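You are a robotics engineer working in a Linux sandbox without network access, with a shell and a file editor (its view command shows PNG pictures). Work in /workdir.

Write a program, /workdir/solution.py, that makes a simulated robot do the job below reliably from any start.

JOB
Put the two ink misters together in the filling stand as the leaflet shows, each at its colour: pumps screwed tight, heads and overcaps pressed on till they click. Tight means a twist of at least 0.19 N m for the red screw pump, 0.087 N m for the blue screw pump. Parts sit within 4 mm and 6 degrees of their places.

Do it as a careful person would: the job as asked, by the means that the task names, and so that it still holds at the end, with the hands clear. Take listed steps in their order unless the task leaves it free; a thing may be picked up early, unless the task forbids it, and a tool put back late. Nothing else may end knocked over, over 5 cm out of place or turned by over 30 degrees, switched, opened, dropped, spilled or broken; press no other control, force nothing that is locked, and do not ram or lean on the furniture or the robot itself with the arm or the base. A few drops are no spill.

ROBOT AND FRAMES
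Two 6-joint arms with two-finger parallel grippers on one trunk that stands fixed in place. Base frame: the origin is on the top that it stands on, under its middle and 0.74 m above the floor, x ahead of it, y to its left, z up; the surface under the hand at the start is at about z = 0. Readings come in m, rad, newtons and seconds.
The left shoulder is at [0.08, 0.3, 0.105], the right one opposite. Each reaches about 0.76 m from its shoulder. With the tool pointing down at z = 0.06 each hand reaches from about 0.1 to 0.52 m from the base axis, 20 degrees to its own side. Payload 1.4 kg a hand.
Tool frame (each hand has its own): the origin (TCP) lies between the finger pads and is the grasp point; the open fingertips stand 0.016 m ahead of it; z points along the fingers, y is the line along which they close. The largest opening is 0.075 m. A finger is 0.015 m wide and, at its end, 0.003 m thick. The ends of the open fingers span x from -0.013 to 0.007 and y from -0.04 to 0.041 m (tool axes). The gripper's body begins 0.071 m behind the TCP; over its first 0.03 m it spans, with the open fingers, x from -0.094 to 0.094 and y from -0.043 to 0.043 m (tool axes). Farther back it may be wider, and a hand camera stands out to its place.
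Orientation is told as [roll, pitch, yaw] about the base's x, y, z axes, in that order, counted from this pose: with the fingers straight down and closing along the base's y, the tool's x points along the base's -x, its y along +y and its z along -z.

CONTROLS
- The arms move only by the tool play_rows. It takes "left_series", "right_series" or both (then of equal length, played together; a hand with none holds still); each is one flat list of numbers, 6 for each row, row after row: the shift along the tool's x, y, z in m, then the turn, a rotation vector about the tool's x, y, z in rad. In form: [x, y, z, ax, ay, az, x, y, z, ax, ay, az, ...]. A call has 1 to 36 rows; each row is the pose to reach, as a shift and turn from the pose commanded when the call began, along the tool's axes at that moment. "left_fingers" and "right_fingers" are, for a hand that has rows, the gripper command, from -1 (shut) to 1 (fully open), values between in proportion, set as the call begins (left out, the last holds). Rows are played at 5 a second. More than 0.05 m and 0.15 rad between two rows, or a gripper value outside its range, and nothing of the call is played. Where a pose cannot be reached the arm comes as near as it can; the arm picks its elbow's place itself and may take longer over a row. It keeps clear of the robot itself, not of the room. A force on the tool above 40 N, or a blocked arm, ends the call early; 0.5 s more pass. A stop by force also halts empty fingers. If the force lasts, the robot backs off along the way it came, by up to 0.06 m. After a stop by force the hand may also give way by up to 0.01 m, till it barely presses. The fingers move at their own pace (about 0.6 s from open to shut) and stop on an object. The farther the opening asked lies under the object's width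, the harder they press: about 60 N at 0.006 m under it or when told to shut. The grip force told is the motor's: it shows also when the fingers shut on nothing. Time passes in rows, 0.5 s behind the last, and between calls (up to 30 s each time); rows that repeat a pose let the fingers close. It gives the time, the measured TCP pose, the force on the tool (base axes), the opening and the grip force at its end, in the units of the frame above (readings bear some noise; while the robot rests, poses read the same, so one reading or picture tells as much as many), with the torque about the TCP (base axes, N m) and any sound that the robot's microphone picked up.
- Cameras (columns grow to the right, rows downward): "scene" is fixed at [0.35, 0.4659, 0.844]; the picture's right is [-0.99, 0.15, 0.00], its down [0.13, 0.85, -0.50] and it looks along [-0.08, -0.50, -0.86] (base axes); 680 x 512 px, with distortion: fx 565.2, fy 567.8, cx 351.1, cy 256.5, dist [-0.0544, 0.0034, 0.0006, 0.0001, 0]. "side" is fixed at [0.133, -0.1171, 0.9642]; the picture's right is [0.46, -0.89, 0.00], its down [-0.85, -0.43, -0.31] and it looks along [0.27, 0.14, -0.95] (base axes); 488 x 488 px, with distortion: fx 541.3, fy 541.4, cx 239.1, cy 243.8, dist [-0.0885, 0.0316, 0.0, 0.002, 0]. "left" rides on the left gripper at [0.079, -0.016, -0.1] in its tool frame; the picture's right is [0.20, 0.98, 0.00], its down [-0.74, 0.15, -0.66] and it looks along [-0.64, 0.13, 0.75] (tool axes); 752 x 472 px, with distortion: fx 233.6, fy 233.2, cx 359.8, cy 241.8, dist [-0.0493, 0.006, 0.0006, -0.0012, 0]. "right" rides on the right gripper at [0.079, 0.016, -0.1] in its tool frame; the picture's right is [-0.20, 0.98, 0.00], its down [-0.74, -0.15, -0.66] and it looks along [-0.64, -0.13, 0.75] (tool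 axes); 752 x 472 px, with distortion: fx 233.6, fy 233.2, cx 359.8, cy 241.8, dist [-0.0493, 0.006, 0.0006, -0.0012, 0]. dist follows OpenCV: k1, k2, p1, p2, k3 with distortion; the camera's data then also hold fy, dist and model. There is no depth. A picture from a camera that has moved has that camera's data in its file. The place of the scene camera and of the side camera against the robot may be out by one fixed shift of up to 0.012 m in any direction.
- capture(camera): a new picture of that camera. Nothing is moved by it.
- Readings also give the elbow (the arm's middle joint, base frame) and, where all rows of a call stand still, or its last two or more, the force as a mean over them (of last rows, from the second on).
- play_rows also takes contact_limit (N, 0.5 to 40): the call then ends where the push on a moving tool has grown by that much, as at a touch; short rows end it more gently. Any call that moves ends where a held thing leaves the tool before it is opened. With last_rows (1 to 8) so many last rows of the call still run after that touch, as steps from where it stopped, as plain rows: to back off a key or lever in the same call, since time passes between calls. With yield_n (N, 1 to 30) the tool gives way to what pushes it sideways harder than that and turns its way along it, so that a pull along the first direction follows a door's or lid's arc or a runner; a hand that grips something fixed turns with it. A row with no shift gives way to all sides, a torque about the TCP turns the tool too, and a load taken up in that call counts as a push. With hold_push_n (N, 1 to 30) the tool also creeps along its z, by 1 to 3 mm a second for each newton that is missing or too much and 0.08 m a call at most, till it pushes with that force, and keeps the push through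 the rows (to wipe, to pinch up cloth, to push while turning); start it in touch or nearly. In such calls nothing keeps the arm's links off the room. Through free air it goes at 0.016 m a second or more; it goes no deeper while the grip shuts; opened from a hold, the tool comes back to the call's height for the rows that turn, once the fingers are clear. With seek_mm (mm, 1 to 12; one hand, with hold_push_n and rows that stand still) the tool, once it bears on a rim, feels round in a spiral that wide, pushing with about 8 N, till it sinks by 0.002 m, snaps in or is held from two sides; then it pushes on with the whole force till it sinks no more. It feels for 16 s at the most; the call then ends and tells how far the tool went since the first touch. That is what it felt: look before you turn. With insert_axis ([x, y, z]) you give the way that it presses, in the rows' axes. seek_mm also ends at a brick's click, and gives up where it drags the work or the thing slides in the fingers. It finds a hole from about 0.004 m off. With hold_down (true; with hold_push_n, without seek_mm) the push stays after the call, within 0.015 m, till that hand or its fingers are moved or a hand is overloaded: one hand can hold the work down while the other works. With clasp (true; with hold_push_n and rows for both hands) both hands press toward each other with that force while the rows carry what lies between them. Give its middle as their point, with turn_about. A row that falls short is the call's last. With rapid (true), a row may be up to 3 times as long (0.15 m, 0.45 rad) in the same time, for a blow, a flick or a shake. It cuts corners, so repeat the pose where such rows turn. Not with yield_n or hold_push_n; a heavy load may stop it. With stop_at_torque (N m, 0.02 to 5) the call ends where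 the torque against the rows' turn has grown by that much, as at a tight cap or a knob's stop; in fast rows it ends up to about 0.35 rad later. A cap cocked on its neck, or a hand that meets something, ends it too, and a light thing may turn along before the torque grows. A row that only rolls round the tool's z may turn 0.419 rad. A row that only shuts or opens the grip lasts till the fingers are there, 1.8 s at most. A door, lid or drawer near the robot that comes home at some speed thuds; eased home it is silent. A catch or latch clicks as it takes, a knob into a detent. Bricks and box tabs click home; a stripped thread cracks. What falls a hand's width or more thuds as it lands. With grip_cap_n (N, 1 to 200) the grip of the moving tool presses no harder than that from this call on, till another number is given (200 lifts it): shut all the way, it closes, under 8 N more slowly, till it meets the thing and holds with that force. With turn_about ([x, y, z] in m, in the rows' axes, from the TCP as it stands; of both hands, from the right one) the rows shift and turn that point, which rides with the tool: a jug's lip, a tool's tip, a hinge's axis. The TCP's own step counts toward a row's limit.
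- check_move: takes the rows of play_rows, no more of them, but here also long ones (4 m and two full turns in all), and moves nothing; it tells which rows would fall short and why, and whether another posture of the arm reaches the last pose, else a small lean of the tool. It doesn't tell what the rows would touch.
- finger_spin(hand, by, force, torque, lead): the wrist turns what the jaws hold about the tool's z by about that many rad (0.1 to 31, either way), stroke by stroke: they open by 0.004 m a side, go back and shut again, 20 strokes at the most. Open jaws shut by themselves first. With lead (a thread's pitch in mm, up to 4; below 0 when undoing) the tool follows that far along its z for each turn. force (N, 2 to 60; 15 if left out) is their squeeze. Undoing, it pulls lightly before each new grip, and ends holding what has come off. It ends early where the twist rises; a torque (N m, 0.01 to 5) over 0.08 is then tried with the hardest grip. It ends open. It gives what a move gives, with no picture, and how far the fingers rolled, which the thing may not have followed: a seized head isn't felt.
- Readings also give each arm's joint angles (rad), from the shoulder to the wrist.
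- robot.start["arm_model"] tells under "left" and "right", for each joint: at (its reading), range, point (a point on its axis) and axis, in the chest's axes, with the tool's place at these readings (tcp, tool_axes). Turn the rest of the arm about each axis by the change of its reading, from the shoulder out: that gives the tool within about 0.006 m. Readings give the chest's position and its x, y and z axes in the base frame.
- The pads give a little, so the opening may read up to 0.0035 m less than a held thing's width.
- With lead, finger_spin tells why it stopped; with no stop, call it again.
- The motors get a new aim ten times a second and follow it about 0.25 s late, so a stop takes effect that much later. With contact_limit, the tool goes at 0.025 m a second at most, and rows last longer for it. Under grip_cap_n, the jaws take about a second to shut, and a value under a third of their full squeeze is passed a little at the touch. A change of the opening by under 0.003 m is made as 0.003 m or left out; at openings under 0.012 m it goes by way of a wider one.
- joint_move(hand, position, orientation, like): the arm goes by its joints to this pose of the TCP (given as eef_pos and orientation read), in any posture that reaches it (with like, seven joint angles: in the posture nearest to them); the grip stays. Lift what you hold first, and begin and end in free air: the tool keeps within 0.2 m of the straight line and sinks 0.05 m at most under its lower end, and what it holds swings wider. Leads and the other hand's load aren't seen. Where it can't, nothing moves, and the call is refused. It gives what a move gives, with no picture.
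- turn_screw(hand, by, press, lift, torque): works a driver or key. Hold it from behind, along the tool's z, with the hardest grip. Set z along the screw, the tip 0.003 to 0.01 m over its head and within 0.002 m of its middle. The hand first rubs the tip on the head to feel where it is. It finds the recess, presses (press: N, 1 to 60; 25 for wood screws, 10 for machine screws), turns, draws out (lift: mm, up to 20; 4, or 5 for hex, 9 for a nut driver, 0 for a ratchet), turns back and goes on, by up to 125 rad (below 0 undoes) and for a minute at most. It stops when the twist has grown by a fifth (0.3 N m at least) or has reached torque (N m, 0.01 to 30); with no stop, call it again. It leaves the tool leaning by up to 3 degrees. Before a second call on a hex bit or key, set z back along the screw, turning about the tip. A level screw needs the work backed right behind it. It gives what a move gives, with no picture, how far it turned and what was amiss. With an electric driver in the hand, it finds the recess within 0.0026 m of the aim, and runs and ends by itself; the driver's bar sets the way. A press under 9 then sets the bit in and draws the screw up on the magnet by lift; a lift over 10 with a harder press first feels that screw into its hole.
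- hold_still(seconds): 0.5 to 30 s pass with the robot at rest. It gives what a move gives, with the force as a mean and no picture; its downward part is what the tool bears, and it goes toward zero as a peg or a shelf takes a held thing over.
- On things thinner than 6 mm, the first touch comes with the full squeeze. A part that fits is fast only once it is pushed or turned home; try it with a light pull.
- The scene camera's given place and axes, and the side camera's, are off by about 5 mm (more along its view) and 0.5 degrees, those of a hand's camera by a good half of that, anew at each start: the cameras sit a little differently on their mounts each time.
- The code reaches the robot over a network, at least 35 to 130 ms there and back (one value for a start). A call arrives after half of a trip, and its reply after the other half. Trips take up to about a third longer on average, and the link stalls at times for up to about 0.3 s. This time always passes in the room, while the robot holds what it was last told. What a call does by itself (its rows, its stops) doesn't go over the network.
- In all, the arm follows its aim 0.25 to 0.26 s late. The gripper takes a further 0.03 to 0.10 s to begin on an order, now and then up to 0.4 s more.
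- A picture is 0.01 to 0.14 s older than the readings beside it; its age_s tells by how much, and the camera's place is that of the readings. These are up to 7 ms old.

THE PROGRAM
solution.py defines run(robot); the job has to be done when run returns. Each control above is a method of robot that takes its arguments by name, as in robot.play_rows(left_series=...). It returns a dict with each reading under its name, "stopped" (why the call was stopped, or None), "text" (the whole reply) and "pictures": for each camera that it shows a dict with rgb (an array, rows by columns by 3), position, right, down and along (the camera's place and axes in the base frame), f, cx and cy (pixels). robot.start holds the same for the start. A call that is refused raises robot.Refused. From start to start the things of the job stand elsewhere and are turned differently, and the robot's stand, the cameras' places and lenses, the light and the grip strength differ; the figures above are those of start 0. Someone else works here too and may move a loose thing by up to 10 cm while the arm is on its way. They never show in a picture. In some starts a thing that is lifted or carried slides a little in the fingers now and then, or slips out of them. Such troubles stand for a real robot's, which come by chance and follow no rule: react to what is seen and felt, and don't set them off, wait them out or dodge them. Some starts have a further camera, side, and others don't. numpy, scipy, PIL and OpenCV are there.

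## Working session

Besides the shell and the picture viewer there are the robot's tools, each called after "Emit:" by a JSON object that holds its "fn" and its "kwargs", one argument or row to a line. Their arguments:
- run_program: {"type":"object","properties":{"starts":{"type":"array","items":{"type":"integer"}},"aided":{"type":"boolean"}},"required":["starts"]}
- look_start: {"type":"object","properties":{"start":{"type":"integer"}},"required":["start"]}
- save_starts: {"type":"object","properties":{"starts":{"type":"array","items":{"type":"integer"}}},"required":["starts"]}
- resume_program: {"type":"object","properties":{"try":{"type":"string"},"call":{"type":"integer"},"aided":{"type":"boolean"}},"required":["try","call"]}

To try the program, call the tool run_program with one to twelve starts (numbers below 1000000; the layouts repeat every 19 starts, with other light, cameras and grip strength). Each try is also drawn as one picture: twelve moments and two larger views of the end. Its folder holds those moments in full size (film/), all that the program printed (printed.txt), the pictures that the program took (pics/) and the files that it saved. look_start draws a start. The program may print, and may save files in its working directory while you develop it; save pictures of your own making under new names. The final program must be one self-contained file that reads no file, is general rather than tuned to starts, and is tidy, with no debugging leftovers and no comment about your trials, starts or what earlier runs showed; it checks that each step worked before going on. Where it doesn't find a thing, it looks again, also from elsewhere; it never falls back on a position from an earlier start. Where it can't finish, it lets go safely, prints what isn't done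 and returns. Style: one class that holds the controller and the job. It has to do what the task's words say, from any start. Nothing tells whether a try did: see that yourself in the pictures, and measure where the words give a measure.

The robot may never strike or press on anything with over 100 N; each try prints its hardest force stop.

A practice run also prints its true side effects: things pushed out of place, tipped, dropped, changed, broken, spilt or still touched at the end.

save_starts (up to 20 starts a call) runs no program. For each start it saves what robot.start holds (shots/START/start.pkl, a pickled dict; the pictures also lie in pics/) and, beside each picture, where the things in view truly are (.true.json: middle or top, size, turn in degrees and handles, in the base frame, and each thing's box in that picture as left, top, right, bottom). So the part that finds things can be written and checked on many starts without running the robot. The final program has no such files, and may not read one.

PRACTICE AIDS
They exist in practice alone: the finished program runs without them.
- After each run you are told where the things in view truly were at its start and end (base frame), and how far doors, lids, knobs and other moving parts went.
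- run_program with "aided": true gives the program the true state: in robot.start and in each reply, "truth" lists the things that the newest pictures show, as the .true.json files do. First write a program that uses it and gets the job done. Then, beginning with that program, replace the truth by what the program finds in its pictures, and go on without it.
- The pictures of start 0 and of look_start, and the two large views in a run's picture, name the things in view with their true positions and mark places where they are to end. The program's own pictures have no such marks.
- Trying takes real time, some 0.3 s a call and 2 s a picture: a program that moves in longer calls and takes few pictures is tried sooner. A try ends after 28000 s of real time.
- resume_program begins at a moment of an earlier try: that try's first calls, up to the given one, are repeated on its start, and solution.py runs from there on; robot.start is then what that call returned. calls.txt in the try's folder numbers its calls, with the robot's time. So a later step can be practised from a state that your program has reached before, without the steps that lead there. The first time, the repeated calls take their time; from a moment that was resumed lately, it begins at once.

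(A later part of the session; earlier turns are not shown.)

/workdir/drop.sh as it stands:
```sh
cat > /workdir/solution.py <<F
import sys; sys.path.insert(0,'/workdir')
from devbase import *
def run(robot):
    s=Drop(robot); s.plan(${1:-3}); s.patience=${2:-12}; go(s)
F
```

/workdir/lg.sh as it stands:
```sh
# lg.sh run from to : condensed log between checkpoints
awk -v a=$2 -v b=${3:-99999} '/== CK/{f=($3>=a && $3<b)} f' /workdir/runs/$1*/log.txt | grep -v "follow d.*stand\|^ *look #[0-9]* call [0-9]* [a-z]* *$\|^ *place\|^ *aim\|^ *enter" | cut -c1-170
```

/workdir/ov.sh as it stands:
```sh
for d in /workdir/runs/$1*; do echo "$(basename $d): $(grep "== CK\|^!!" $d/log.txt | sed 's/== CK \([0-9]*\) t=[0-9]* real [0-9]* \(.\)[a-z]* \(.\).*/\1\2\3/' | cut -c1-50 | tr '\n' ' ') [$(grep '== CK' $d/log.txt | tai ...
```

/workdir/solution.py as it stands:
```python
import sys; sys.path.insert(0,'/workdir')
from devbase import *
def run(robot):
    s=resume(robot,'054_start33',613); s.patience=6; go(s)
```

```bash
cd /workdir && sed -n 471,919p src/50_control.py
```

```text
            worth, hand, pose = max(options)
            if worth > 0.4:
                part.tried.append(int(k))
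                return hand, p[pose], r[pose], 0.05 * ways[k]
        raise RuntimeError(f"there is no room to get at the {name_of(part)}")

    def nudge(self, part):
        """Pushes a part that can't be gripped along its floor with the shut fingertips."""
        if part.kind not in SMALL and part.r[2, 2] > 0.9:
            raise RuntimeError(f"there is no room to grip the {name_of(part)}")
        hand, p, r, shift = self.choose_nudge(part)
        self.grip(hand, 0, 20)
        self.travel(hand, self.posture(hand, p + 0.04 * UP, r))
        self.arms[hand].low = p[2] + 0.04
        self.place(hand, self.posture(hand, p + 0.035 * UP, r))
        self.confirm(part, self.look(hand), part.t)
        p, r = self.in_arm_frame(self.views[-1], p, r)
        part.missed = self.pictures + 1
        self.place(hand, self.posture(hand, p, r))
        self.glide(hand, p + shift, r, free=False)
        self.withdraw(hand)

    def in_arm_frame(self, view, p, r=np.eye(3)):
        """A pose seen in the view just taken, as the arm's joints would place it."""
        (p0, r0), (p1, r1) = view.tool, self.pose(view.hand)
        return p1 + r1 @ r0.T @ (p - p0), r1 @ r0.T @ r

    def posture(self, hand, p, r):
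        q, room = solve_joints(self.arms[hand], p, r)
        if room < 0:
            raise RuntimeError(f"the {hand} arm doesn't reach")
        return q

    def pick(self, part):
        size, plan = PARTS[part.kind], self.choose_grip(part)
        if not plan:
            return self.nudge(part)
        hand, p, r, self.choice = plan.hand, plan.p, plan.r, (plan.hand, plan.style)
        arm, planned = self.arms[hand], moved(part, part.t, part.r)
        self.grip(hand, plan.opening)
        self.travel(hand, plan.q)
        top = max((piece.points @ part.r[2]).max() for piece in part.pieces) + part.t[2]
        for step in range(6):
            view = self.look(hand)
            self.confirm(part, view, planned.t, step < 2)
            change = part.r @ planned.r.T
            goal = self.in_arm_frame(view, part.t + change @ (p - planned.t), change @ r)
            arm.low, miss = p[2] + size.lift, np.abs((goal[0] - self.pose(hand)[0]) @ r)
            if step == 0:
                self.place(hand, self.posture(hand, goal[0] + min(top + 0.024 - p[2], size.lift) * UP, goal[1]))
            elif (miss < np.array([0.0015, 0.0012, 0.001]) * (1 + step / 4)).all():
                break
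            else:
                self.glide(hand, *goal)
        else:
            raise RuntimeError(f"the fingers don't come to the {name_of(part)}")
        self.grip(hand, 0, size.force)
        view = self.look(hand, free=False)
        fit, (p, r) = fit_thing(part, [view], self.around(part, view), resting_doubt(part, 0.001)), view.tool
        held = self.held = relative(fit, p, r)
        held.hand, held.thing, held.width, held.opening = hand, part, plan.width, plan.opening
        held.patience = len(part.tried) + (-1 if aslant(part) else 1 if part.kind in SMALL else 5)
        self.check_grip()
        square_in_fingers(held)
        posed = carried(held, p, r)
        fit = self.fit_held(posed, view, 1)
        held.seen, held.bias = relative(fit, view.t, view.r), relative(posed, fit.t, fit.r)
        self.take_up()

    def gripping(self):
        return -0.0045 < self.opening(self.held.hand) - self.held.width < 0.0025

    def check_grip(self):
        if not self.gripping():
            raise RuntimeError(f"the {name_of(self.held.thing)} isn't in the grip")

    def fit_held(self, posed, view, play):
        """The held part as a view shows it, given some play to slide down and to turn between the pads."""
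        (p, r), axes = view.tool, np.kron(np.eye(2), view.tool[1])
        spread = np.array([0.0004, 0.0002, 0.0004, 0.004, 0.025, 0.004]) * [play, 1, play, 1, play, 1]
        doubt = axes @ np.diag(spread ** 2) @ axes.T + np.diag([0, 0, 0.003 * min(play, 1), 0, 0, 0]) ** 2
        doubt = pivoted(doubt, p + r[:, 2] * PARTS[posed.kind].depth - posed.t)
        return fit_thing(posed, [view], self.around(self.held.thing, view), doubt, WIDE if play >= 1 else (2,))

    def check_hold(self, view):
        """Looks whether the part has slid in the fingers. The view taken at the grip tells how such a fit errs."""
        self.check_grip()
        held = self.held
        posed = carried(held.seen, view.t, view.r)
        best = self.fit_held(posed, view, 0.1)
        needed = max(best.support + 0.06 + 3 / (best.expected + 1), 0.45)
        for slide, play in ((0, 1), (0.005, 3), (0.012, 3), (0.02, 3)):
            if needed < 0.8:
                fit = self.fit_held(moved(posed, posed.t - slide * UP, posed.r), view, play)
                if fit.support > needed:
                    best, needed = fit, fit.support + 0.03
        held.seen, found = relative(best, view.t, view.r), relative(carried(held.bias, best.t, best.r), *view.tool)
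        held.t, held.r = found.t, found.r

    def on_thread(self):
        """Whether the held part is a pump that is down on its bottle."""
        part = carried(self.held, *self.pose(self.held.hand))
        return part.kind == "pump" and np.linalg.norm(part.t - self.home(part).t) < 0.008

    def tug(self):
        """Lifts the held pump a little. If its bottle comes along, the thread has caught; both are lowered again."""
        hand, bottle = self.held.hand, self.base_of(self.held.thing)
        self.swing(hand, self.held.t, -0.008)
        view = self.look(hand, free=False)
        others, doubt = self.around(bottle, view), resting_doubt(bottle, 0.0004)
        resting, *lifted = (fit_thing(moved(bottle, bottle.t + rise * UP, bottle.r), [view], others, doubt)
                            for rise in (0, 0.005, 0.008))
        caught = favoured(resting, best_fit(lifted)) is not resting
        if caught:
            self.swing(hand, self.held.t, 0.009)
        return caught

    def take_up(self):
        """Draws the hand back with the held part; a pump that has caught its thread is left there."""
        hand, part = self.held.hand, self.held.thing
        if self.on_thread() and self.tug():
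            self.release()
            part.t, part.r = self.home(part).t, np.eye(3)
        self.withdraw(hand)

    def release(self):
        """Opens the fingers and notes where the part was let go of."""
        held, self.held = self.held, None
        part = carried(held, *self.pose(held.hand))
        held.thing.t, held.thing.r = part.t, part.r
        self.grip(held.hand, held.opening)
        self.withdraw(held.hand)

    def lose(self):
        """Lets go of the part where it has to be looked for afterwards."""
        part = self.held.thing
        part.missed, part.facing = self.pictures + 1, part.kind not in SMALL
        self.release()

    def stance_for(self, goals):
        """The best tool pose that brings the held part to one of some poses, each given with its worth."""
        held, options = self.held, []
        style = Record(p=-(held.t @ held.r)[None], r=held.r.T[None], width=np.array([held.width]))
        for posed, onward in goals:
            found = self.grips(held.hand, posed, held.thing, style)
            options += [Record(merit=min(worth, onward) + 0.1 * worth, hand=held.hand, p=p, r=r, opening=opening)
                        for worth, p, r, opening in zip(found.worth, found.p, found.r, found.opening) if worth]
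        return self.best_reached(options, PARTS[held.thing.kind].lift)

    def carry(self, stance):
        self.travel(stance.hand, stance.q)
        self.arms[stance.hand].low, self.held.opening = stance.p[2] + PARTS[self.held.thing.kind].lift, stance.opening

    def set_aside(self):
        """Puts the held part down on the board, so that it can be gripped in a better way."""
        hand, part = self.held.hand, self.held.thing
        stance = self.stance_for(self.detours(part))
        if not stance:
            raise RuntimeError(f"there is no room to put the {name_of(part)} down")
        self.carry(stance)
        self.check_hold(self.look(hand))
        self.place(hand, self.posture(hand, stance.p + 0.02 * UP, stance.r))
        view = self.look(hand)
        self.check_hold(view)
        self.shift(hand, MAT_Z - lowest(carried(self.held, *view.tool)), free=False)
        self.lose()

    def aim(self, hand, part, z, tolerance, height=0.0, offset=(0, 0, 0)):
        """Brings the fingertips, or a height on the held part, closely above a point of the part's place, such that a
        swing of the shoulder lands on it. Returns that point of the tool and how far above it is."""
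        arm, gap = self.arms[hand], 0.006
        for attempt in range(6):
            view = self.look(hand)
            if self.held:
                self.check_hold(view)
            self.follow(self.base_of(part), view)
            p, r = self.pose(hand)
            target = self.in_arm_frame(view, self.on_axis(part, z))[0] + offset
            point = self.held.t + self.held.r[:, 2] * height if self.held else CORNER
            upright = righting(r @ self.held.r[:, 2]) @ r if self.held else r
            goal = self.posture(hand, target - upright @ point, upright)
            way = jacobian(target, *true_chain(arm, goal)[2:])[:3, 1]
            rise = (p + r @ point - target)[2]
            miss = np.linalg.norm(p + r @ point - target - way * rise / way[2])
            if attempt and miss < tolerance + 0.0002 * attempt and abs(rise - gap) < 0.003:
                return point, rise
            self.place(hand, goal + np.eye(6)[1] * gap / way[2], 0.0007)
        raise RuntimeError(f"the {name_of(part)} doesn't come over its place")

    def enter(self, height, rim, tolerance, depth, force, needed):
        """Leads a height on the held part past the rim that it has to clear, trying a little aside if it sits up."""
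        hand, part = self.held.hand, self.held.thing
        across = unit(self.pose(hand)[1][:, 1] * [1, 1, 0])
        ahead = np.cross(UP, across)
        for offset in max(1.3 * tolerance, 0.0007) * np.array([0 * UP, ahead, -ahead, 0 * UP, across, -across]):
            point, rise = self.aim(hand, part, rim, tolerance, height, offset)
            self.swing(hand, point, rise + depth)
            if force:
                self.press(hand, [force])
            self.check_grip()
            posed = carried(self.held, *self.look(hand, free=False).tool)
            if part.clicked or posed.t[2] + posed.r[2, 2] * height < rim - needed:
                return
            if not self.on_thread():
                self.swing(hand, point, -0.008)
            elif self.tug():
                return
        raise RuntimeError(f"the {name_of(part)} doesn't go in")

    def put(self):
        """Carries the held part to its place and lets go of it there."""
        hand, part = self.held.hand, self.held.thing
        stance = self.stance_for([(self.home(part), 1)])
        if not stance or len(part.tried) > self.held.patience:
            return self.set_aside()
        self.carry(stance)
        for entry in ENTRIES[part.kind]:
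            self.enter(*entry)
        if part.kind == "bottle":
            self.shift(hand, PARTS["bottle"].seat - 0.001 - carried(self.held, *self.pose(hand)).t[2], free=False)
            self.press(hand, [3])
        if part.kind == "head" and stance.r[2, 2] < -0.8:
            self.press(hand, (8, 14, 20, 26))
        self.release()
        self.inspect(hand, part)

    # ------------------------------------------------------------ fastening

    def inspect(self, hand, part):
        """Measures a part that has been put on its place."""
        view, base = self.look(hand), self.base_of(part)
        self.follow(base, view)
        posed = moved(part, self.on_axis(part, part.t[2]), np.eye(3))
        doubt = np.diag([0.0003, 0.0003, 0.004, 0.01, 0.01, 0.01]) ** 2
        if part.kind == "bottle":
            posed, doubt = self.home(part), resting_doubt(posed, 0.002)
        fit = fit_thing(posed, [view], self.around(part, view), doubt, WIDE)
        if fit.support < 0.48 or not self.at_home(fit):
            part.missed = view.number
            raise RuntimeError(f"the {name_of(part)} isn't seen on its place")
        part.t, part.r, part.missed = fit.t, fit.r, None

    def press(self, hand, forces):
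        """Pushes down harder and harder till something clicks."""
        q = self.joints(hand)
        for force in forces:
            if not self.current.clicked:
                self.push(hand, q, force)
        self.push(hand, q, 0)

    def stances(self, part, z, leans, opening, *but):
        """For each hand: tool poses with the fingertips on the part's axis, by lean and heading, rated."""
        r = hand_pose(np.arange(48) * -np.pi / 24, np.array(leans)[:, None])
        p = self.on_axis(part, z) - r @ FINGERTIP
        for hand, arm in self.arms.items():
            yield hand, p, r, *rate(arm, p, r, opening, 0.03, self.obstacles(hand, *but))

    def press_home(self, part):
        """Presses a head or cap down with the shut fingertips."""
        top, leans = part.t[2] + PARTS[part.kind].length, (0.1, 0.2, 0.35, 0.5)
        options = [Record(merit=worth[i, k] - 0.4 * leans[i] - 0.05 * self.arms[hand].parked, hand=hand, p=p[i, k],
                          r=r[i, k])
                   for hand, p, r, _, worth in self.stances(part, top, leans, 0, part, self.base_of(part))
                   for i, k in np.argwhere(worth)]
        stance = self.best_reached(options, 0.03)
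        if not stance:
            raise RuntimeError(f"there is no room to press the {name_of(part)}")
        hand = stance.hand
        self.grip(hand, 0, 20)
        self.travel(hand, stance.q)
        self.arms[hand].low = stance.p[2] + 0.03
        ahead = unit(stance.r[:, 0] * [1, 1, 0]) * (0, 0.0015, 0, -0.0015)[len(part.tried) % 4]
        point, rise = self.aim(hand, part, top, 0.001, offset=ahead)
        self.swing(hand, point, rise + 0.004)
        self.press(hand, (10, 16, 22, 28, 33))
        self.withdraw(hand)
        self.grip(hand, 0.05)
        self.inspect(hand, part)

    def plan_strokes(self, pump):
        """The longest clockwise stroke round the pump, as the tool's axes along it."""
        options = []
        for hand, p, r, q, worth in self.stances(pump, GRIP_Z, (0.26, 0.2, 0.35, 0.45), 0.046):
            for i, first in np.argwhere(worth > 0.4):
                k = (first + np.arange(21)) % 48
                smooth = np.r_[True, np.abs(np.diff(q[i, k], axis=0)).max(1) < 0.35]
                k = k[np.cumprod((worth[i, k] > 0.4) & smooth) > 0]
                options.append(Record(merit=len(k) - 1.5 * i + 3 * worth[i, k].mean(), hand=hand, p=p[i, first],
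                                      r=r[i, first], axes=r[i, k]))
        plan = self.best_reached([option for option in options if len(option.axes) > 4], 0.03 + THREAD)
        if not plan:
            raise RuntimeError(f"there is no room to turn the {name_of(pump)}")
        return plan

    def stroke(self, hand, pump, axes, force, firm):
        """Grips the pump's step, bears down, so that the bottle can't turn along, and turns briskly, so that it can't
        creep. Returns the twists that were read on the way."""
        arm, z = self.arms[hand], pump.t[2] + GRIP_Z - PARTS["pump"].seat
        tips = self.in_arm_frame(self.views[-1], self.on_axis(pump, z))[0]
        way = solve_joints(arm, tips - axes @ FINGERTIP, axes)[0]
        self.place(hand, way[0], 0.0015)
        self.grip(hand, 0, 200 if firm else 30)
        if not 0.015 < self.opening(hand) < 0.029:
            raise RuntimeError(f"the {name_of(pump)} isn't in the grip")
        self.push(hand, way[0], force)
        twists = []
        for part in np.array_split(way[1:], len(way) // 5 if firm else 1):
            self.play(hand, self.bearing(hand, part, force))
            twists.append(self.now[hand + "_moment"][2])
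        self.push(hand, self.joints(hand), 0)
        self.grip(hand, 0.046)
        self.play(hand, way[::-1] + arm.droop)
        return twists

    def screw(self, pump):
        """Runs the pump down its thread and tightens it. The wrist's own friction shows in the twist that is read."""
        plan = self.plan_strokes(pump)
        hand, axes = plan.hand, plan.axes
        self.grip(hand, 0.046)
        self.travel(hand, plan.q)
        self.arms[hand].low = plan.p[2] + 0.03 + THREAD
        needed, force, twists = TIGHT[pump.colour], 12 + 110 * TIGHT[pump.colour], []
        for _ in range(6 + 150 // len(axes)):
            self.inspect(hand, pump)
            if sum(twist > needed + WRIST_FRICTION for twist in twists) >= 3:
                return self.withdraw(hand)
            if pump.t[2] > PARTS["pump"].seat + 0.0025:
                self.stroke(hand, pump, axes, 8, firm=False)
            else:
                twists += self.stroke(hand, pump, axes, min(force + max(len(twists) - 6, 0), 35), firm=True)
        raise RuntimeError(f"the {name_of(pump)} doesn't get tight")

    def fasten(self, part):
        """Makes a part that is on its place fast, and from then on counts it as one with its bottle."""
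        if part.kind == "pump":
            self.screw(part)
        elif part.kind in SMALL and not part.clicked:
            self.press_home(part)
            if not part.clicked:
                part.missed = self.pictures
                raise RuntimeError(f"the {name_of(part)} doesn't click")
        part.seated = True
        if part.kind != "bottle":
            rise = (PARTS[part.kind].seat - PARTS["bottle"].seat) * UP
            self.base_of(part).pieces = self.base_of(part).pieces + [
                convex((piece.points + rise) * 1000, piece.tint, piece.edged) for piece in part.pieces]
            del self.things[part.kind, part.colour]

    # ------------------------------------------------------------ the job

    def survey(self):
        for hand, arm in self.arms.items():
            p, r = self.read_pose(hand)
            way = solve_joints(arm, p + [[0, 0, 0.025], [-0.08, 0, 0.04]], r, model=chain)[0]
            self.play(hand, spaced(arm, [arm.command, *way], 0.03))
        for _ in range(5):
            self.views = []
            self.sweep()
            if self.link_arms():
                break
        else:
            raise RuntimeError("the stand isn't found")
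        self.refresh()

    def undone(self):
        return [part for part in self.things.values() if part.kind in PARTS and not part.seated]

    def advance(self):
        """Does the next step with a part of the first kind that isn't done."""
        self.refresh()
        parts = [part for part in self.undone() if part.kind == self.undone()[0].kind]
        part = self.current = min(parts, key=lambda part: part.put_off)
        if self.held and self.held.thing is part:
            self.put()
        elif self.held:
            self.set_aside()
        elif self.at_home(part):
            self.fasten(part)
        elif not part.facing:
            self.tell_ends(part)
        else:
            part.clicked = False
            self.pick(part)

    def recover(self):
        """After a step went wrong: keeps a part that is still well held, else lets go, and draws the hands back."""
        if self.held and (self.held.thing.clicked or not self.gripping()):
            self.lose()
        elif self.held:
            self.take_up()
        for hand, arm in self.arms.items():
            if arm.low and not self.held:
                self.push(hand, self.joints(hand), 0)
                self.grip(hand, max(self.opening(hand), 0.046 * (self.now[hand + "_grip_force"] > 2)))
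            self.withdraw(hand)

    def assemble(self):
        """Goes on step by step. A part that can't be got at is looked at anew, and the other of its kind goes first."""
        trouble, setbacks = None, 0
        for _ in range(120):
            try:
                if trouble:
                    self.recover()
                self.advance()
                trouble = None
            except (RuntimeError, ValueError) as error:
                trouble, setbacks = error, setbacks + 1
                if setbacks > 30:
                    raise
                if self.current:
                    self.current.tried.append(self.choice)
                if "no room" in str(trouble) and not self.held:
                    self.current.missed, self.current.put_off = self.pictures + 1, setbacks
            if not self.undone():
                return
        raise RuntimeError("it makes no headway")

    def let_go(self):
        """Lowers what is still held onto whatever is under it, and opens the fingers."""
        hand = self.held.hand
        p, r = self.pose(hand)
        points = np.vstack([self.load(hand), FINGERTIP]) @ r.T + p
        self.arms[hand].low = p[2]
        self.shift(hand, -min(cast(self.resting(), point, -UP[None]).depths[0] for point in points), free=False)
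        self.release()

    def retire(self):
        """Leaves the hands empty and clear of the work."""
        for step in (self.recover, self.set_aside, self.let_go, self.release):
            if self.held or step == self.recover:
                with suppress(RuntimeError, ValueError):
                    step()
        for hand in HANDS * 2:
            if not self.arms[hand].parked:
                with suppress(RuntimeError, ValueError):
                    self.park(hand)

    def work(self):
        try:
            self.survey()
            self.assemble()
            print("Both misters are put together.")
        except Exception as trouble:
            print(f"Stopped, since {trouble}. Not done: {', '.join(map(name_of, self.undone()))}.")
        self.retire()


def run(robot):
    Misters(robot).work()
```

Emit:
{"fn": "resume_program", "kwargs": {
  "try": "054_start33",
  "call": 613,
  "aided": true
}}

```text
start 33: the program ran to its end; ended at 1901 s after 94 calls; force stops 0; side effects: none; picture: runs/055_start33/film.png
truly, at the start (base frame, m): filling stand middle [0.242, 0.02, 0.023], turned 88.0 degrees; red spray bottle middle [0.243, 0.262, 0.051], turned 116.0 degrees; blue spray bottle middle [0.423, 0.203, 0.051], turned 156.0 degrees; red screw pump middle [0.375, -0.223, 0.066], turned -90.0 degrees; red spray head middle [0.244, -0.128, 0.015], turned 93.0 degrees; red overcap middle [0.304, 0.265, 0.021], turned -5.0 degrees; blue screw pump middle [0.375, -0.157, 0.066], turned -90.0 degrees; blue spray head middle [0.309, 0.207, 0.015], turned -62.0 degrees; blue overcap middle [0.392, -0.076, 0.021], turned -6.0 degrees; pump rack middle [0.375, -0.19, 0.045], turned -90.0 degrees; mister project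 board middle [0.305, 0.05, 0.004], turned -90.0 degrees; mister leaflet middle [0.575, 0.05, 0.133], turned -90.0 degrees
truly, at the end (base frame, m): filling stand middle [0.242, 0.02, 0.023], turned 88.0 degrees; red spray bottle middle [0.233, -0.026, 0.055], turned 73.0 degrees; blue spray bottle middle [0.236, 0.065, 0.055], turned -11.0 degrees; red screw pump middle [0.233, -0.026, 0.072], turned 66.0 degrees; red overcap middle [0.233, -0.026, 0.12], turned 136.0 degrees; blue screw pump middle [0.236, 0.065, 0.072], turned 147.0 degrees; blue spray head middle [0.236, 0.065, 0.121], turned -149.0 degrees; blue overcap middle [0.236, 0.065, 0.12], turned -100.0 degrees; pump rack middle [0.375, -0.19, 0.045], turned -90.0 degrees; mister project board middle [0.305, 0.05, 0.004], turned -90.0 degrees; folded teal t-shirt middle [0.271, -0.759, 0.03], turned -89.0 degrees; folded teal t-shirt middle [0.276, -0.754, 0.01], turned -91.0 degrees; mister leaflet middle [0.575, 0.05, 0.133], turned -90.0 degrees
Both misters are put together.
calls 707 t 1901
```

```bash
cd /workdir && sh lg.sh 055_start33 613 | head -80; sh drop.sh 3 12; cat solution.py
```

```text
== CK 613 t=1605 real 0 blue cap
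put
 set_aside
  fly 615 right . p [299.9 190.2  87. ] l47 F [ 0.5 -0.7  0.2] Mz 0.0 op 24.2 g9
  hold sup 0.87 /50 blue cap [307.7 179.4  86.5] t102.8 TRUE [310.1 203.6  86.5] t103 y-131
  glide 617 err [0.8 0.3 7.7] p [296.4 189.1  56.2] l46 F [ 0.9 -0.9  0.2] Mz -0.02 op 24.2 g9
  hold sup 0.83 /50 blue cap [301.5 178.8  47.4] t104.3 TRUE [302.8 202.7  47. ] t105 y-130
  glide 622 err [1.7 1.9 9.1] p [296.4 191.4  37.2] l46 F [0.1 0.6 1.2] Mz 0.03 op 24.2 g9
  release
   grip 623 right 0.0415 p [296.2 191.1  36.2] l46 F [ 0.8 -0.2  1.1] Mz 0.01 op 41.3 g0
   glide 624 err [ 0.4  0.1 -1.8] p [296.6 191.2  71.6] l46 F [-2.  -2.1 -0.5] Mz 0.01 op 41.3 g0
== CK 624 t=1654 real 45 blue cap
look_at [295.4 193.8  32.9]
 fly 625 right . p [259.5 156.  145.9] l33 F [1.6 3.3 1. ] Mz 0.0 op 41.3 g0
 look #174 call 626 right  ['blue cap']
look_at [293.6 187.8  21. ]
 fly 627 right . p [ 270.6 -370.9  169.5] l5 F [ 1.4 -0.3 -0.3] Mz 0.0 op 41.3 g0
 fly 628 left . p [246.8 218.9 145.8] l34 F [0.7 0.2 1.2] Mz 0.0 op 41.0 g0
found blue cap [285.9 201.3  21. ] t90.0 TRUE [307.6 195.9  20. ] t90 y-150
tell_ends blue_cap
== CK 629 t=1668 real 54 blue cap
pick blue_cap
 grip 630 left 0.0415 p [247.9 217.6 145. ] l34 F [ 1.2 -1.4  0.4] Mz 0.02 op 41.0 g0
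 fly 631 left . p [293.2 189.   80.6] l10 F [0.2 1.3 0.8] Mz 0.02 op 41.0 g0
 follow d [-0.2  0.5 -0. ] sup 0.91 blue cap [300.9 174.7  21. ] t90.0 TRUE [307.6 195.9  20. ] t90 y-150
 glide 633 err [-0.2  0.5 -2.4] p [291.6 190.3  55.3] l10 F [ 0.7 -1.   1. ] Mz 0.01 op 41.0 g0
 follow d [-0.1  0.1 -0. ] sup 0.90 blue cap [300.8 174.9  21. ] t90.0 TRUE [307.6 195.9  20. ] t90 y-150
 glide 636 err [ 0.2 -0.5  1.9] p [292.1 190.2  30.8] l10 F [-0.1 -1.1  2.4] Mz 0.03 op 41.0 g0
 follow d [ 0.   0.2 -0. ] sup 0.74 blue cap [300.8 175.1  21. ] t90.0 TRUE [307.6 195.9  20. ] t90 y-150
 glide 638 err [-0.3 -0.4 -0.6] p [291.8 190.8  27.9] l10 F [0.7 0.4 1.1] Mz -0.02 op 41.0 g0
 follow d [-0.2  0.1 -0. ] sup 0.72 blue cap [300.7 175.2  21. ] t90.0 TRUE [307.6 195.9  20. ] t90 y-150
 grip 640 left 0 12 p [292.6 192.3  27.3] l10 F [ 0.4 -0.4  4.1] Mz 0.0 op 25.2 g12
 glide 642 err [-0.9  0.8 -1. ] p [291.7 193.2  72.9] l10 F [ 0.6 -0.7 -1.6] Mz 0.03 op 25.2 g12
== CK 642 t=1692 real 70 blue cap
put
 fly 643 left . p [239.1  59.8 171.9] l79 F [-0.4 -0.4  0.9] Mz 0.02 op 25.2 g12
   hold SLID [-2.1 -1.2 -1.5] [ 0.1 -0.1  0.1] sup 0.61 0.62 0.62 0.11 0.15 /41 blue cap [238.1  54.9 151.5] t2.1 TRUE [237.2  54.7 150.5] t2 y-95
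   follow d [0.5 0.3 0. ] sup 0.75 blue bottle [239.8  55.1  12. ] t0.1 TRUE [240.2  54.2  12. ] t0 y-11
   glide 645 err [-1.8  1.2 -6.1] p [238.3  61.7 147.4] l80 F [ 0.4 -0.1  0.6] Mz -0.02 op 25.2 g12
   hold sup 0.63 0.63 0.60 0.12 0.12 /41 blue cap [241.2  54.9 132.4] t1.7 TRUE [240.2  54.7 131.5] t2 y-94
   follow d [-0.2  0.3  0. ] sup 0.59 0.60 blue bottle [239.5  55.3  12. ] t0.0 TRUE [240.2  54.2  12. ] t0 y-11
   hold sup 0.62 0.61 0.62 0.09 0.16 /40 blue cap [241.1  54.7 133.4] t1.8 TRUE [240.2  54.7 132.5] t2 y-94
   follow d [ 0.2  0.1 -0. ] sup 0.63 0.60 blue bottle [239.7  55.4  12. ] t0.0 TRUE [240.2  54.2  12. ] t0 y-11
   hold sup 0.62 0.63 0.63 0.09 0.12 /42 blue cap [238.2  55.8 133.5] t1.8 TRUE [237.2  55.7 132.5] t2 y-94
   follow d [-0.1  0.1  0. ] sup 0.64 0.65 blue bottle [239.6  55.5  12. ] t0.0 TRUE [240.2  54.2  12. ] t0 y-11
  swing 663 left [-19.3  -0.1   8.3] 0.01352 p [240.9  60.  142.2] l80 F [-1.3  0.   0.1] Mz -0.05 op 25.2 g12
   hold sup 0.62 0.61 0.63 0.08 0.11 /37 blue cap [239.2  55.5 121.7] t1.3 TRUE [239.2  55.5 121.5] t1 y-94
   follow d [0. 0. 0.] sup 0.57 0.57 blue bottle [239.6  55.5  12. ] t0.0 TRUE [240.2  54.2  12. ] t0 y-11
   hold sup 0.63 0.63 0.62 0.09 0.09 /37 blue cap [237.9  54.8 117.7] t1.8 TRUE [237.3  54.7 117.5] t2 y-100
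   follow d [ 0.6 -0.  -0. ] sup 0.60 0.60 blue bottle [240.3  55.5  12. ] t0.0 TRUE [240.2  54.2  12. ] t0 y-11
   hold sup 0.64 0.64 0.65 0.12 0.10 /36 blue cap [241.3  55.4 115.9] t1.1 TRUE [241.2  55.5 115.5] t1 y-100
   follow d [0. 0. 0.] sup 0.54 0.54 blue bottle [240.3  55.5  12. ] t0.0 TRUE [240.2  54.2  12. ] t0 y-11
   hold sup 0.63 0.63 0.63 0.10 0.12 /37 blue cap [241.2  55.7 117.7] t1.6 TRUE [240.3  55.7 116.5] t2 y-100
   follow d [0. 0. 0.] sup 0.57 0.57 blue bottle [240.3  55.5  12. ] t0.0 TRUE [240.2  54.2  12. ] t0 y-11
  swing 687 left [-19.2  -0.4   7.9] 0.01468 p [243.3  59.1 126.8] l80 F [ 0.1 -0.1  1.4] Mz 0.0 op 25.0 g11
 release
  grip 689 left 0.0415 p [243.7  59.5 126.7] l80 F [-0.1  0.6  1.2] Mz 0.0 op 42.0 g0
  glide 690 err [ 1.  -0.2 -0.7] p [244.7  59.2 167.1] l80 F [ 0.1 -0.7 -1.8] Mz -0.03 op 42.0 g0
 follow d [ 0.7 -0.2  0. ] sup 0.70 blue bottle [240.9  55.2  12. ] t0.0 TRUE [241.2  55.2  12. ] t0 y-11
 inspect sup 0.72/46 blue cap [241.   55.2 106.5] t0.1 TRUE [241.2  55.2 105.5] t0 y-100 
== CK 691 t=1854 real 199 blue cap
press_home blue_cap
 grip 692 left 0 20 p [243.4  59.8 169.8] l80 F [ 0.3  0.6 -0.8] Mz -0.02 op 0.2 g0
 fly 693 left . p [238.   58.9 181.8] l18 F [-0.1 -0.9  2. ] Mz 0.02 op 0.2 g0
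  follow d [-0.6 -0.1  0. ] sup 0.68 blue bottle [240.4  55.2  12. ] t0.0 TRUE [241.2  55.2  12. ] t0 y-11
  glide 695 err [ 1.9 -0.9 -0.6] p [242.9  53.5 160.6] l20 F [ 2.6 -2.2  1.9] Mz 0.03 op 0.2 g0
  follow d [-0.1 -0.1  0. ] sup 0.65 blue bottle [240.3  55.1  12. ] t0.0 TRUE [241.2  55.2  12. ] t0 y-11
 swing 700 left [ 7.  0. 16.] 0.01072 p [241.4  53.1 153.9] l18 F [-0.3  1.8  1.1] Mz 0.02 op 0.2 g0
 push 701 left . 10 p [240.7  52.7 152.7] l18 F [-0.6  0.6 11.7] Mz 0.01 op 0.2 g0
  [702 play_rows] None ['heard: snap']
 push 702 left . 16 p [240.5  54.1 151. ] l17 F [-0.2  1.  18.5] Mz 0.03 op 0.2 g0
 push 703 left . 0 p [242.2  53.5 153.2] l18 F [-0.1 -0.1  2.5] Mz 0.0 op 0.2 g0
 glide 704 err [-0.6  0.9 -2. ] p [241.5  54.4 182. ] l17 F [-2.8  2.  -2.2] Mz -0.03 op 0.2 g0
 grip 705 left 0.05 p [242.2  55.1 182.1] l17 F [-0.6 -0.5 -0.4] Mz -0.02 op 50.4 g0
 follow d [0. 0. 0.] sup 0.68 blue bottle [240.3  55.1  12. ] t0.0 TRUE [241.2  55.2  12. ] t0 y-11
 inspect sup 0.85/45 blue cap [240.4  55.2 104.7] t0.1 TRUE [241.2  55.2 104.5] t0 y-100 
recover
fly 707 left . p [268.8 352.2 165.9] l4 F [ 2.1 -0.5  1.3] Mz 0.0 op 50.4 g0
import sys; sys.path.insert(0,'/workdir')
from devbase import *
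def run(robot):
    s=Drop(robot); s.plan(3); s.patience=12; go(s)
```

View /workdir/runs/055_start33/film.png

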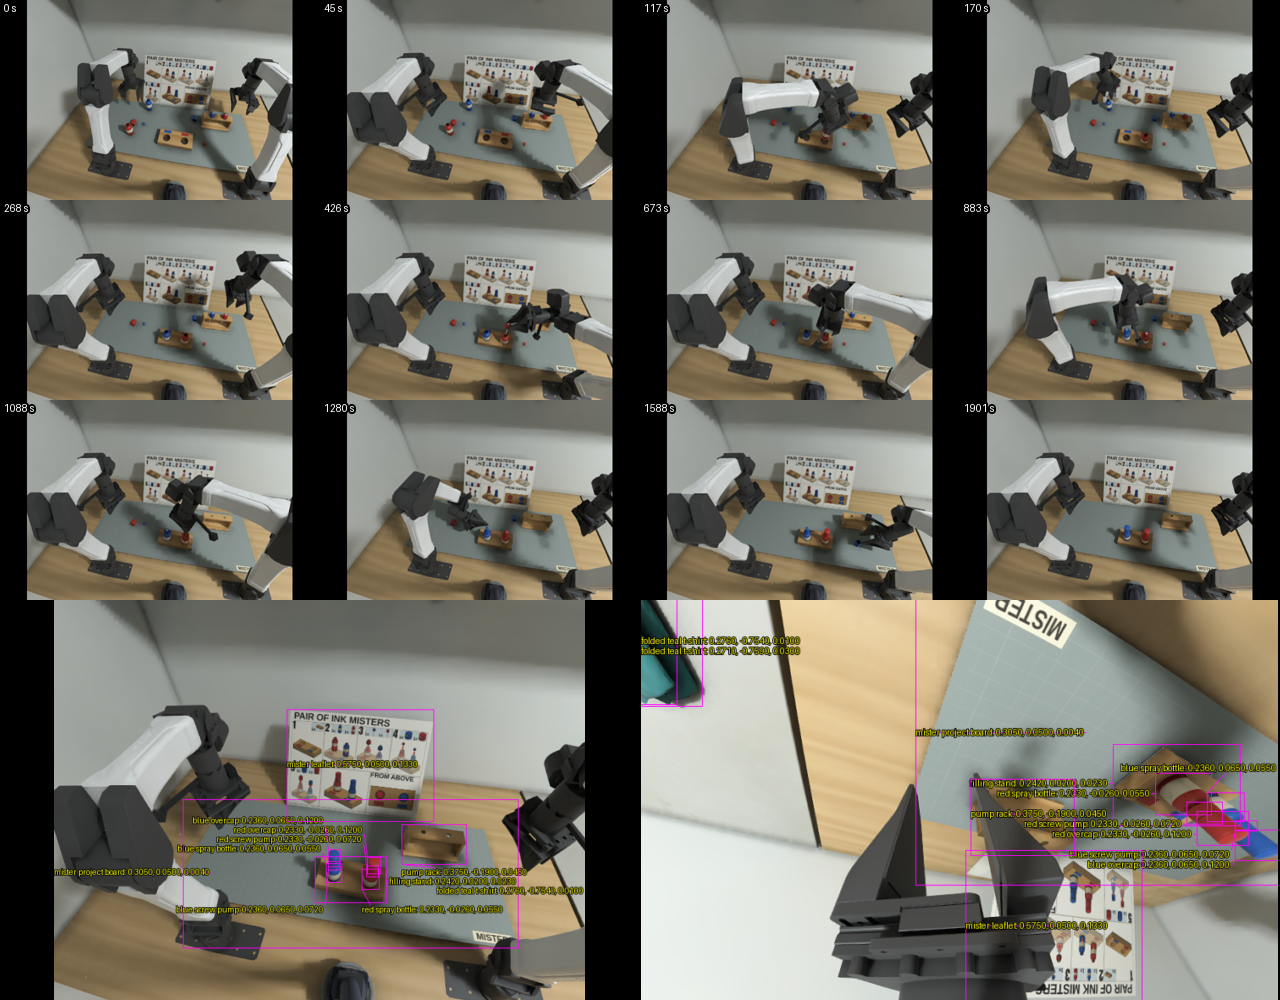

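Emit:
{"fn": "run_program", "kwargs": {
  "starts": [34,35,36,37],
  "aided": true
}}

```text
start 34: the program ran to its end; ended at 1692 s after 622 calls; force stops 0; side effects: none; picture: runs/056_start34/film.png
truly, at the start (base frame, m): filling stand middle [0.325, 0.0, 0.023], turned -90.0 degrees; red spray bottle middle [0.455, -0.01, 0.051], turned -104.0 degrees; blue spray bottle middle [0.378, 0.177, 0.051], turned 146.0 degrees; red screw pump middle [0.425, -0.273, 0.066], turned -90.0 degrees; red spray head middle [0.344, -0.14, 0.015], turned 100.0 degrees; red overcap middle [0.335, 0.2, 0.024], turned -90.0 degrees; blue screw pump middle [0.425, -0.207, 0.066], turned -90.0 degrees; blue spray head middle [0.304, 0.107, 0.015], turned -134.0 degrees; blue overcap middle [0.467, -0.074, 0.021], turned 84.0 degrees; pump rack middle [0.425, -0.24, 0.045], turned -90.0 degrees; mister project board middle [0.355, 0.0, 0.004], turned -90.0 degrees; mister leaflet middle [0.625, 0.0, 0.133], turned -90.0 degrees
truly, at the end (base frame, m): filling stand middle [0.325, 0.0, 0.023], turned -90.0 degrees; red spray bottle middle [0.333, 0.045, 0.055], turned -66.0 degrees; blue spray bottle middle [0.333, -0.045, 0.055], turned -29.0 degrees; red screw pump middle [0.333, 0.045, 0.072], turned 2.0 degrees; red spray head middle [0.333, 0.045, 0.121], turned 126.0 degrees; red overcap middle [0.333, 0.045, 0.12], turned -50.0 degrees; blue screw pump middle [0.333, -0.045, 0.072], turned 137.0 degrees; blue spray head middle [0.333, -0.045, 0.121], turned -115.0 degrees; blue overcap middle [0.333, -0.045, 0.12], turned -156.0 degrees; pump rack middle [0.426, -0.24, 0.045], turned -89.0 degrees; mister project board middle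 [0.355, 0.0, 0.004], turned -90.0 degrees
Both misters are put together.
calls 622 t 1692 DROP red bottle lift; 54:dropped; DROP red head carry; 403:dropped; DROP blue head lift; 460:dropped

start 35: the program ran to its end; ended at 1325 s after 533 calls; force stops 0; side effects: none; picture: runs/056_start35/film.png
truly, at the start (base frame, m): filling stand middle [0.236, 0.049, 0.023], turned -27.0 degrees; red spray bottle middle [0.297, 0.267, 0.051], turned 71.0 degrees; blue spray bottle middle [0.369, 0.194, 0.051], turned -146.0 degrees; red screw pump middle [0.361, -0.188, 0.066], turned -90.0 degrees; red spray head middle [0.232, -0.091, 0.015], turned 46.0 degrees; red overcap middle [0.27, 0.284, 0.024], turned -90.0 degrees; blue screw pump middle [0.361, -0.122, 0.066], turned -90.0 degrees; blue spray head middle [0.293, 0.221, 0.015], turned -98.0 degrees; blue overcap middle [0.377, 0.029, 0.021], turned 132.0 degrees; pump rack middle [0.361, -0.155, 0.045], turned -90.0 degrees; mister leaflet middle [0.581, 0.108, 0.133], turned -89.0 degrees; mister project board middle [0.291, 0.084, 0.004], turned -90.0 degrees; folded teal t-shirt middle [0.276, -0.704, 0.01], turned -91.0 degrees; folded teal t-shirt middle [0.271, -0.709, 0.03], turned -89.0 degrees
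truly, at the end (base frame, m): filling stand middle [0.236, 0.049, 0.023], turned -27.0 degrees; red spray bottle middle [0.198, 0.076, 0.055], turned -144.0 degrees; blue spray bottle middle [0.28, 0.037, 0.055], turned 25.0 degrees; red screw pump middle [0.198, 0.076, 0.072], turned 157.0 degrees; red spray head middle [0.198, 0.076, 0.121], turned 51.0 degrees; red overcap middle [0.198, 0.076, 0.12], turned 160.0 degrees; blue screw pump middle [0.28, 0.037, 0.072], turned 121.0 degrees; blue spray head middle [0.28, 0.037, 0.121], turned 171.0 degrees; blue overcap middle [0.28, 0.037, 0.12], turned 51.0 degrees; pump rack middle [0.361, -0.155, 0.045], turned -90.0 degrees; mister project board middle [0.291, 0.084, 0.004], turned -90.0 degrees; folded teal t-shirt middle [0.271, -0.709, 0.03], turned -89.0 degrees; folded teal t-shirt middle [0.276, -0.704, 0.01], turned -91.0 degrees; mister leaflet middle [0.581, 0.108, 0.133], turned -89.0 degrees
Both misters are put together.
calls 533 t 1325 DROP blue bottle carry; 81:dropped; DROP blue head carry; 381:dropped; DROP red cap lift; 431:dropped

start 36: the program ran to its end; ended at 1845 s after 695 calls; force stops 0; side effects: none; picture: runs/056_start36/film.png
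truly, at the start (base frame, m): filling stand middle [0.255, 0.089, 0.023], turned 176.0 degrees; red spray bottle middle [0.423, 0.078, 0.051], turned 14.0 degrees; blue spray bottle middle [0.383, 0.02, 0.051], turned -166.0 degrees; red screw pump middle [0.375, -0.223, 0.066], turned -90.0 degrees; red spray head middle [0.268, -0.124, 0.015], turned 155.0 degrees; red overcap middle [0.327, 0.215, 0.021], turned 149.0 degrees; blue screw pump middle [0.375, -0.157, 0.066], turned -90.0 degrees; blue spray head middle [0.275, 0.18, 0.015], turned -90.0 degrees; blue overcap middle [0.353, -0.086, 0.021], turned -178.0 degrees; pump rack middle [0.375, -0.19, 0.045], turned -90.0 degrees; mister project board middle [0.305, 0.05, 0.004], turned -90.0 degrees; mister leaflet middle [0.575, 0.05, 0.133], turned -90.0 degrees
truly, at the end (base frame, m): filling stand middle [0.255, 0.089, 0.023], turned 176.0 degrees; red spray bottle middle [0.298, 0.077, 0.055], turned 6.0 degrees; blue spray bottle middle [0.211, 0.083, 0.055], turned 112.0 degrees; red screw pump middle [0.298, 0.077, 0.072], turned 155.0 degrees; red spray head middle [0.298, 0.077, 0.121], turned 157.0 degrees; red overcap middle [0.298, 0.077, 0.12], turned 65.0 degrees; blue screw pump middle [0.211, 0.083, 0.072], turned -172.0 degrees; blue spray head middle [0.211, 0.083, 0.121], turned 29.0 degrees; blue overcap middle [0.211, 0.083, 0.12], turned -90.0 degrees; pump rack middle [0.375, -0.19, 0.045], turned -90.0 degrees; mister project board middle [0.305, 0.05, 0.004], turned -90.0 degrees; folded teal t-shirt middle [0.271, -0.759, 0.03], turned -89.0 degrees; folded teal t-shirt middle [0.276, -0.754, 0.01], turned -91.0 degrees; mister leaflet middle [0.577, 0.049, 0.133], turned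 -90.0 degrees
Both misters are put together.
calls 695 t 1845 DROP red bottle lift; 56:dropped; 68:things have moved; 71:things have moved; 87:things have moved; DROP blue head carry; 484:dropped; DROP red cap lift; 534:dropped; 558:the left arm was stopped: stopped in row 9 (left hand): the held thing left the tool; the commanded pose is now the measured one

start 37: the program ran to its end; ended at 1501 s after 563 calls; force stops 0; side effects: none; picture: runs/056_start37/film.png
truly, at the start (base frame, m): filling stand middle [0.325, 0.05, 0.023], turned -90.0 degrees; red spray bottle middle [0.391, 0.275, 0.051], turned -30.0 degrees; blue spray bottle middle [0.392, 0.031, 0.051], turned -172.0 degrees; red screw pump middle [0.425, -0.223, 0.066], turned -90.0 degrees; red spray head middle [0.348, -0.069, 0.015], turned -94.0 degrees; red overcap middle [0.344, 0.205, 0.021], turned -153.0 degrees; blue screw pump middle [0.425, -0.157, 0.066], turned -90.0 degrees; blue spray head middle [0.33, 0.16, 0.015], turned 116.0 degrees; blue overcap middle [0.394, -0.022, 0.021], turned 43.0 degrees; pump rack middle [0.425, -0.19, 0.045], turned -90.0 degrees; mister project board middle [0.355, 0.05, 0.004], turned -90.0 degrees; mister leaflet middle [0.625, 0.05, 0.133], turned -90.0 degrees
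truly, at the end (base frame, m): filling stand middle [0.325, 0.05, 0.023], turned -90.0 degrees; red spray bottle middle [0.334, 0.094, 0.055], turned 138.0 degrees; blue spray bottle middle [0.334, 0.006, 0.055], turned -61.0 degrees; red screw pump middle [0.334, 0.094, 0.072], turned 148.0 degrees; red spray head middle [0.334, 0.094, 0.121], turned -112.0 degrees; red overcap middle [0.334, 0.094, 0.12], turned -149.0 degrees; blue screw pump middle [0.334, 0.006, 0.072], turned 135.0 degrees; blue spray head middle [0.334, 0.006, 0.121], turned -122.0 degrees; blue overcap middle [0.334, 0.006, 0.12], turned 174.0 degrees; pump rack middle [0.425, -0.19, 0.045], turned -90.0 degrees; mister project board middle [0.355, 0.05, 0.004], turned -90.0 degrees; folded teal t-shirt middle [0.321, -0.759, 0.03], turned -89.0 degrees; folded teal t-shirt middle [0.326, -0.754, 0.01], turned -91.0 degrees
Both misters are put together.
calls 563 t 1501 DROP blue bottle carry; 80:dropped; 312:there is no room to get at the red head; DROP blue head carry; 333:dropped; 367:the blue head isn't seen on its place; DROP red head carry; 386:dropped
```

```bash
cd /workdir && cat src/30_shapes.py | sed -n 1,110p; sh ov.sh 056
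```

```text
# ---------------------------------------------------------------- shapes (given in mm)

def convex(points, tint=None, edged=None):
    points = np.asarray(points, float) / 1000
    hull, centre = ConvexHull(points), (points.min(0) + points.max(0)) / 2
    return Record(points=points, planes=np.unique(hull.equations.round(7), axis=0), centre=centre, tint=tint,
                  radius=np.linalg.norm(points - centre, axis=1).max(), girth=np.sqrt(hull.area / 4 / np.pi),
                  edged=bool(tint) if edged is None else edged)


def lathe(tint, *profile, x=0, edged=None):
    angles = np.arange(24) * np.pi / 12
    return convex([(x + r * np.cos(a), r * np.sin(a), h) for h, r in profile for a in angles], tint, edged)


def block(tint, xs, ys, zs):
    return convex([(x, y, z) for x in xs for y in ys for z in zs], tint)


def finger(*sections):
    """A piece of a finger from sections of (z, far edge, thickness); its pad is the plane y = 0."""
    return convex([(x, y, z) for z, far, thick in sections for x in (7, far) for y in (0, thick)])


SHAPES = {
    "bottle": [lathe("ink", (0, 17), (33.4, 17), edged=False), lathe(None, (33.4, 17.1), (57.3, 17.1), edged=True),
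               lathe("ink", (57.3, 17), (67, 17), (70, 15.8), (74, 10)), lathe("ink", (74, 9.7), (86, 9.7))],
    "pump": [lathe("ink", (0.3, 13.5), (13.5, 13.5)), lathe("ink", (13.5, 9.5), (21.5, 9.5)),
             lathe(None, (21.5, 4), (30, 2)), lathe(None, (-63, 2), (0, 4))],
    "head": [lathe("ink", (0.4, 7.2), (11, 7.2), (13.4, 6.6))],
    "cap": [lathe("ink", (0, 12.4), (1, 12.8), (29.6, 12.8), (30.8, 12))],
    "stand": [block("wood", (-85, 85), (-40, 40), (4.3, 30)), block("red", (-63, -27), (-35, -19), (30, 30.5)),
              block("blue", (27, 63), (-35, -19), (30, 30.5))],
    "rack": [block(None, (-75, 75), (-35, 35), (0, 6)), block(None, (-75, 75), (-20, 20), (68, 74)),
             block(None, (-75, -67), (-20, 20), (6, 68)), block(None, (67, 75), (-20, 20), (6, 68))],
    "board": [block(None, (-170, 170), (-420, 420), (0, 8)),
              convex([(x, y, z) for x, z in ((172, 0), (365, 265), (600, 265), (600, 0)) for y in (-900, 900)])],
    "table": [block(None, (-300, 900), (-900, 900), (-90, 0)), lathe(None, (0, 60), (900, 60))],
    "base": [lathe(None, (0, 60), (150, 60))],
    "finger": [finger((16, -7, 3), (0, -20, 8), (-20, -42, 16), (-40, -62, 28)),
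               finger((-40, -62, 28), (-55, -94, 38), (-70, -94, 38))],
    "hand": [block(None, (-94, 7), (-45, 45), (-93, -66)), lathe(None, (-190, 31), (-93, 31), x=-44),
             block(None, (-15, 80), (-22, 22), (-128, -112)), block(None, (82, 100), (-32, 32), (-135, -101))],
}
# How a thing can rest: the tilt of its axis, the height of its origin, and how many turns about the vertical to try.
RESTS = {"bottle": ((0, 0, 1), (np.pi / 2, 0.017, 16)), "pump": ((0, 0, 1), (np.pi / 2, 0.0135, 12)),
         "head": ((0, 0, 1), (np.pi / 2, 0.007, 5)), "cap": ((0, 0, 1), (np.pi / 2, 0.013, 5)), "stand": ((0, 0, 60),)}
FINGER_SIDES = (np.eye(3), np.diag([1.0, -1.0, 1.0]))


def make_thing(kind, colour=None, t=None, r=np.eye(3)):
    """missed is the number of the view from which on its place is unknown; facing tells that its ends are told apart;
    tried lists the grips and pushes that didn't do."""
    return Record(kind=kind, colour=colour, pieces=SHAPES[kind], t=t, r=r, missed=1 if t is None else None, since=0,
                  facing=kind not in SMALL, clicked=False, seated=False, tried=[], put_off=0)


def moved(thing, t, r):
    return Record(**{**vars(thing), "t": t, "r": r})


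def aslant(thing):
    return 0.05 < abs(thing.r[2, 2]) < 0.9


def lowest(thing):
    return min((piece.points @ thing.r[2]).min() for piece in thing.pieces) + thing.t[2]


def laid(thing, spot, r):
    """The thing on a spot of the board."""
    return moved(thing, np.r_[spot[:2], MAT_Z - lowest(moved(thing, np.zeros(3), r))], r)


def relative(thing, p, r):
    """A thing's pose in the frame of what carries it."""
    return Record(thing=thing, t=(thing.t - p) @ r, r=r.T @ thing.r)


def carried(held, p, r):
    """Where a thing is when what carries it has this pose."""
    return moved(held.thing, p + r @ held.t, r @ held.r)


def gripper_things(p, r, opening):
    return [make_thing("hand", None, p, r)] + [make_thing("finger", None, p + r @ side[1] * opening / 2, r @ side)
                                               for side in FINGER_SIDES]


def mount(view, arm):
    """Notes in a view the pose of the tool that carries its camera, and the gripper that hides a part of it."""
    r = view.r @ (turn(arm.errors[33:]) @ view.shot.mount_r).T
    view.tool = view.t - r @ (view.shot.mount_t + arm.errors[30:33]), r
    view.gripper = gripper_things(*view.tool, view.opening)


def square_in_fingers(held):
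    """The shut pads set a part's axis along them or square to them."""
    axis, size = held.r[:, 2], PARTS[held.thing.kind]
    by_ends = abs(axis[1]) > 0.7
    wanted = unit(axis * ([0, 1, 0] if by_ends else [1, 0, 1]))
    pivot = (size.length / 2 if by_ends else size.height) * UP
    middle = held.t + held.r @ pivot
    held.r = turn(np.cross(axis, wanted)) @ held.r
    held.t = middle - held.r @ pivot


def name_of(thing):
    return f"{thing.colour} {thing.kind}" if thing.colour else thing.kind

056_start34: 38rb !!  dropped 55rb 76rb 95rb 95bb 107bb 130bb 130rp 144rp 173rp 254bp 270bp 318bp 387rh 387rh 400rh !!  dropped 404rh 409rh 422rh 442rh 442bh 442bh !!  dropped 461bh 467bh 478bh 510bh 510rc 510rc 521rc 542rc 558bc 558bc 573bc 601bc  [1192s]
056_start35: 38rb 51rb 67rb 67bb 78bb !!  dropped 82bb 102bb 111bb 126bb 141bb 141rp 154rp 179rp 240bp 252bp 274bp 336rh 336rh 350rh 367rh 367bh 367bh 378bh !!  dropped 382bh 388bh 401bh 418bh 418rc 418rc !!  dropped 432rc 437rc 448rc 467rc 480bc 480bc 494bc 517bc  [978s]
056_start36: 38rb !!  dropped 57rb !!  things have moved 68rb !!  things have moved 71rb !!  things have moved 87rb 103rb 112rb 126rb 143rb 160rb 160bb 173bb 188bb 228rp 247rp 268rp 337bp 352bp 377bp 437rh 440rh 451rh 469rh 469bh 469bh 481bh !!  dropped 485bh 491bh 504bh 521bh 521rc 521rc !!  dropped 535rc 546rc !!  the left arm was stopped: stopped in row 9 (le 559rc 568rc 581rc 602rc 616bc 620bc 634bc 642bc 647bc 661bc 680bc  [1357s]
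056_start37: 38rb 51rb 66rb 66bb 77bb !!  dropped 81bb 87rp 99rp 125rp 193bp 205bp 232bp 303rh 312rh !!  there is no room to get at the red head 312bh 317bh 330bh !!  dropped 334bh 340bh 353bh !!  the blue head isn't seen on its place 367bh 369rh 369rh 383rh !!  dropped 387rh 395rh 407rh 427rh 427rc 427rc 440rc 463rc 478bc 478bc 492bc 502bc 508bc 522bc 547bc  [1082s]
```

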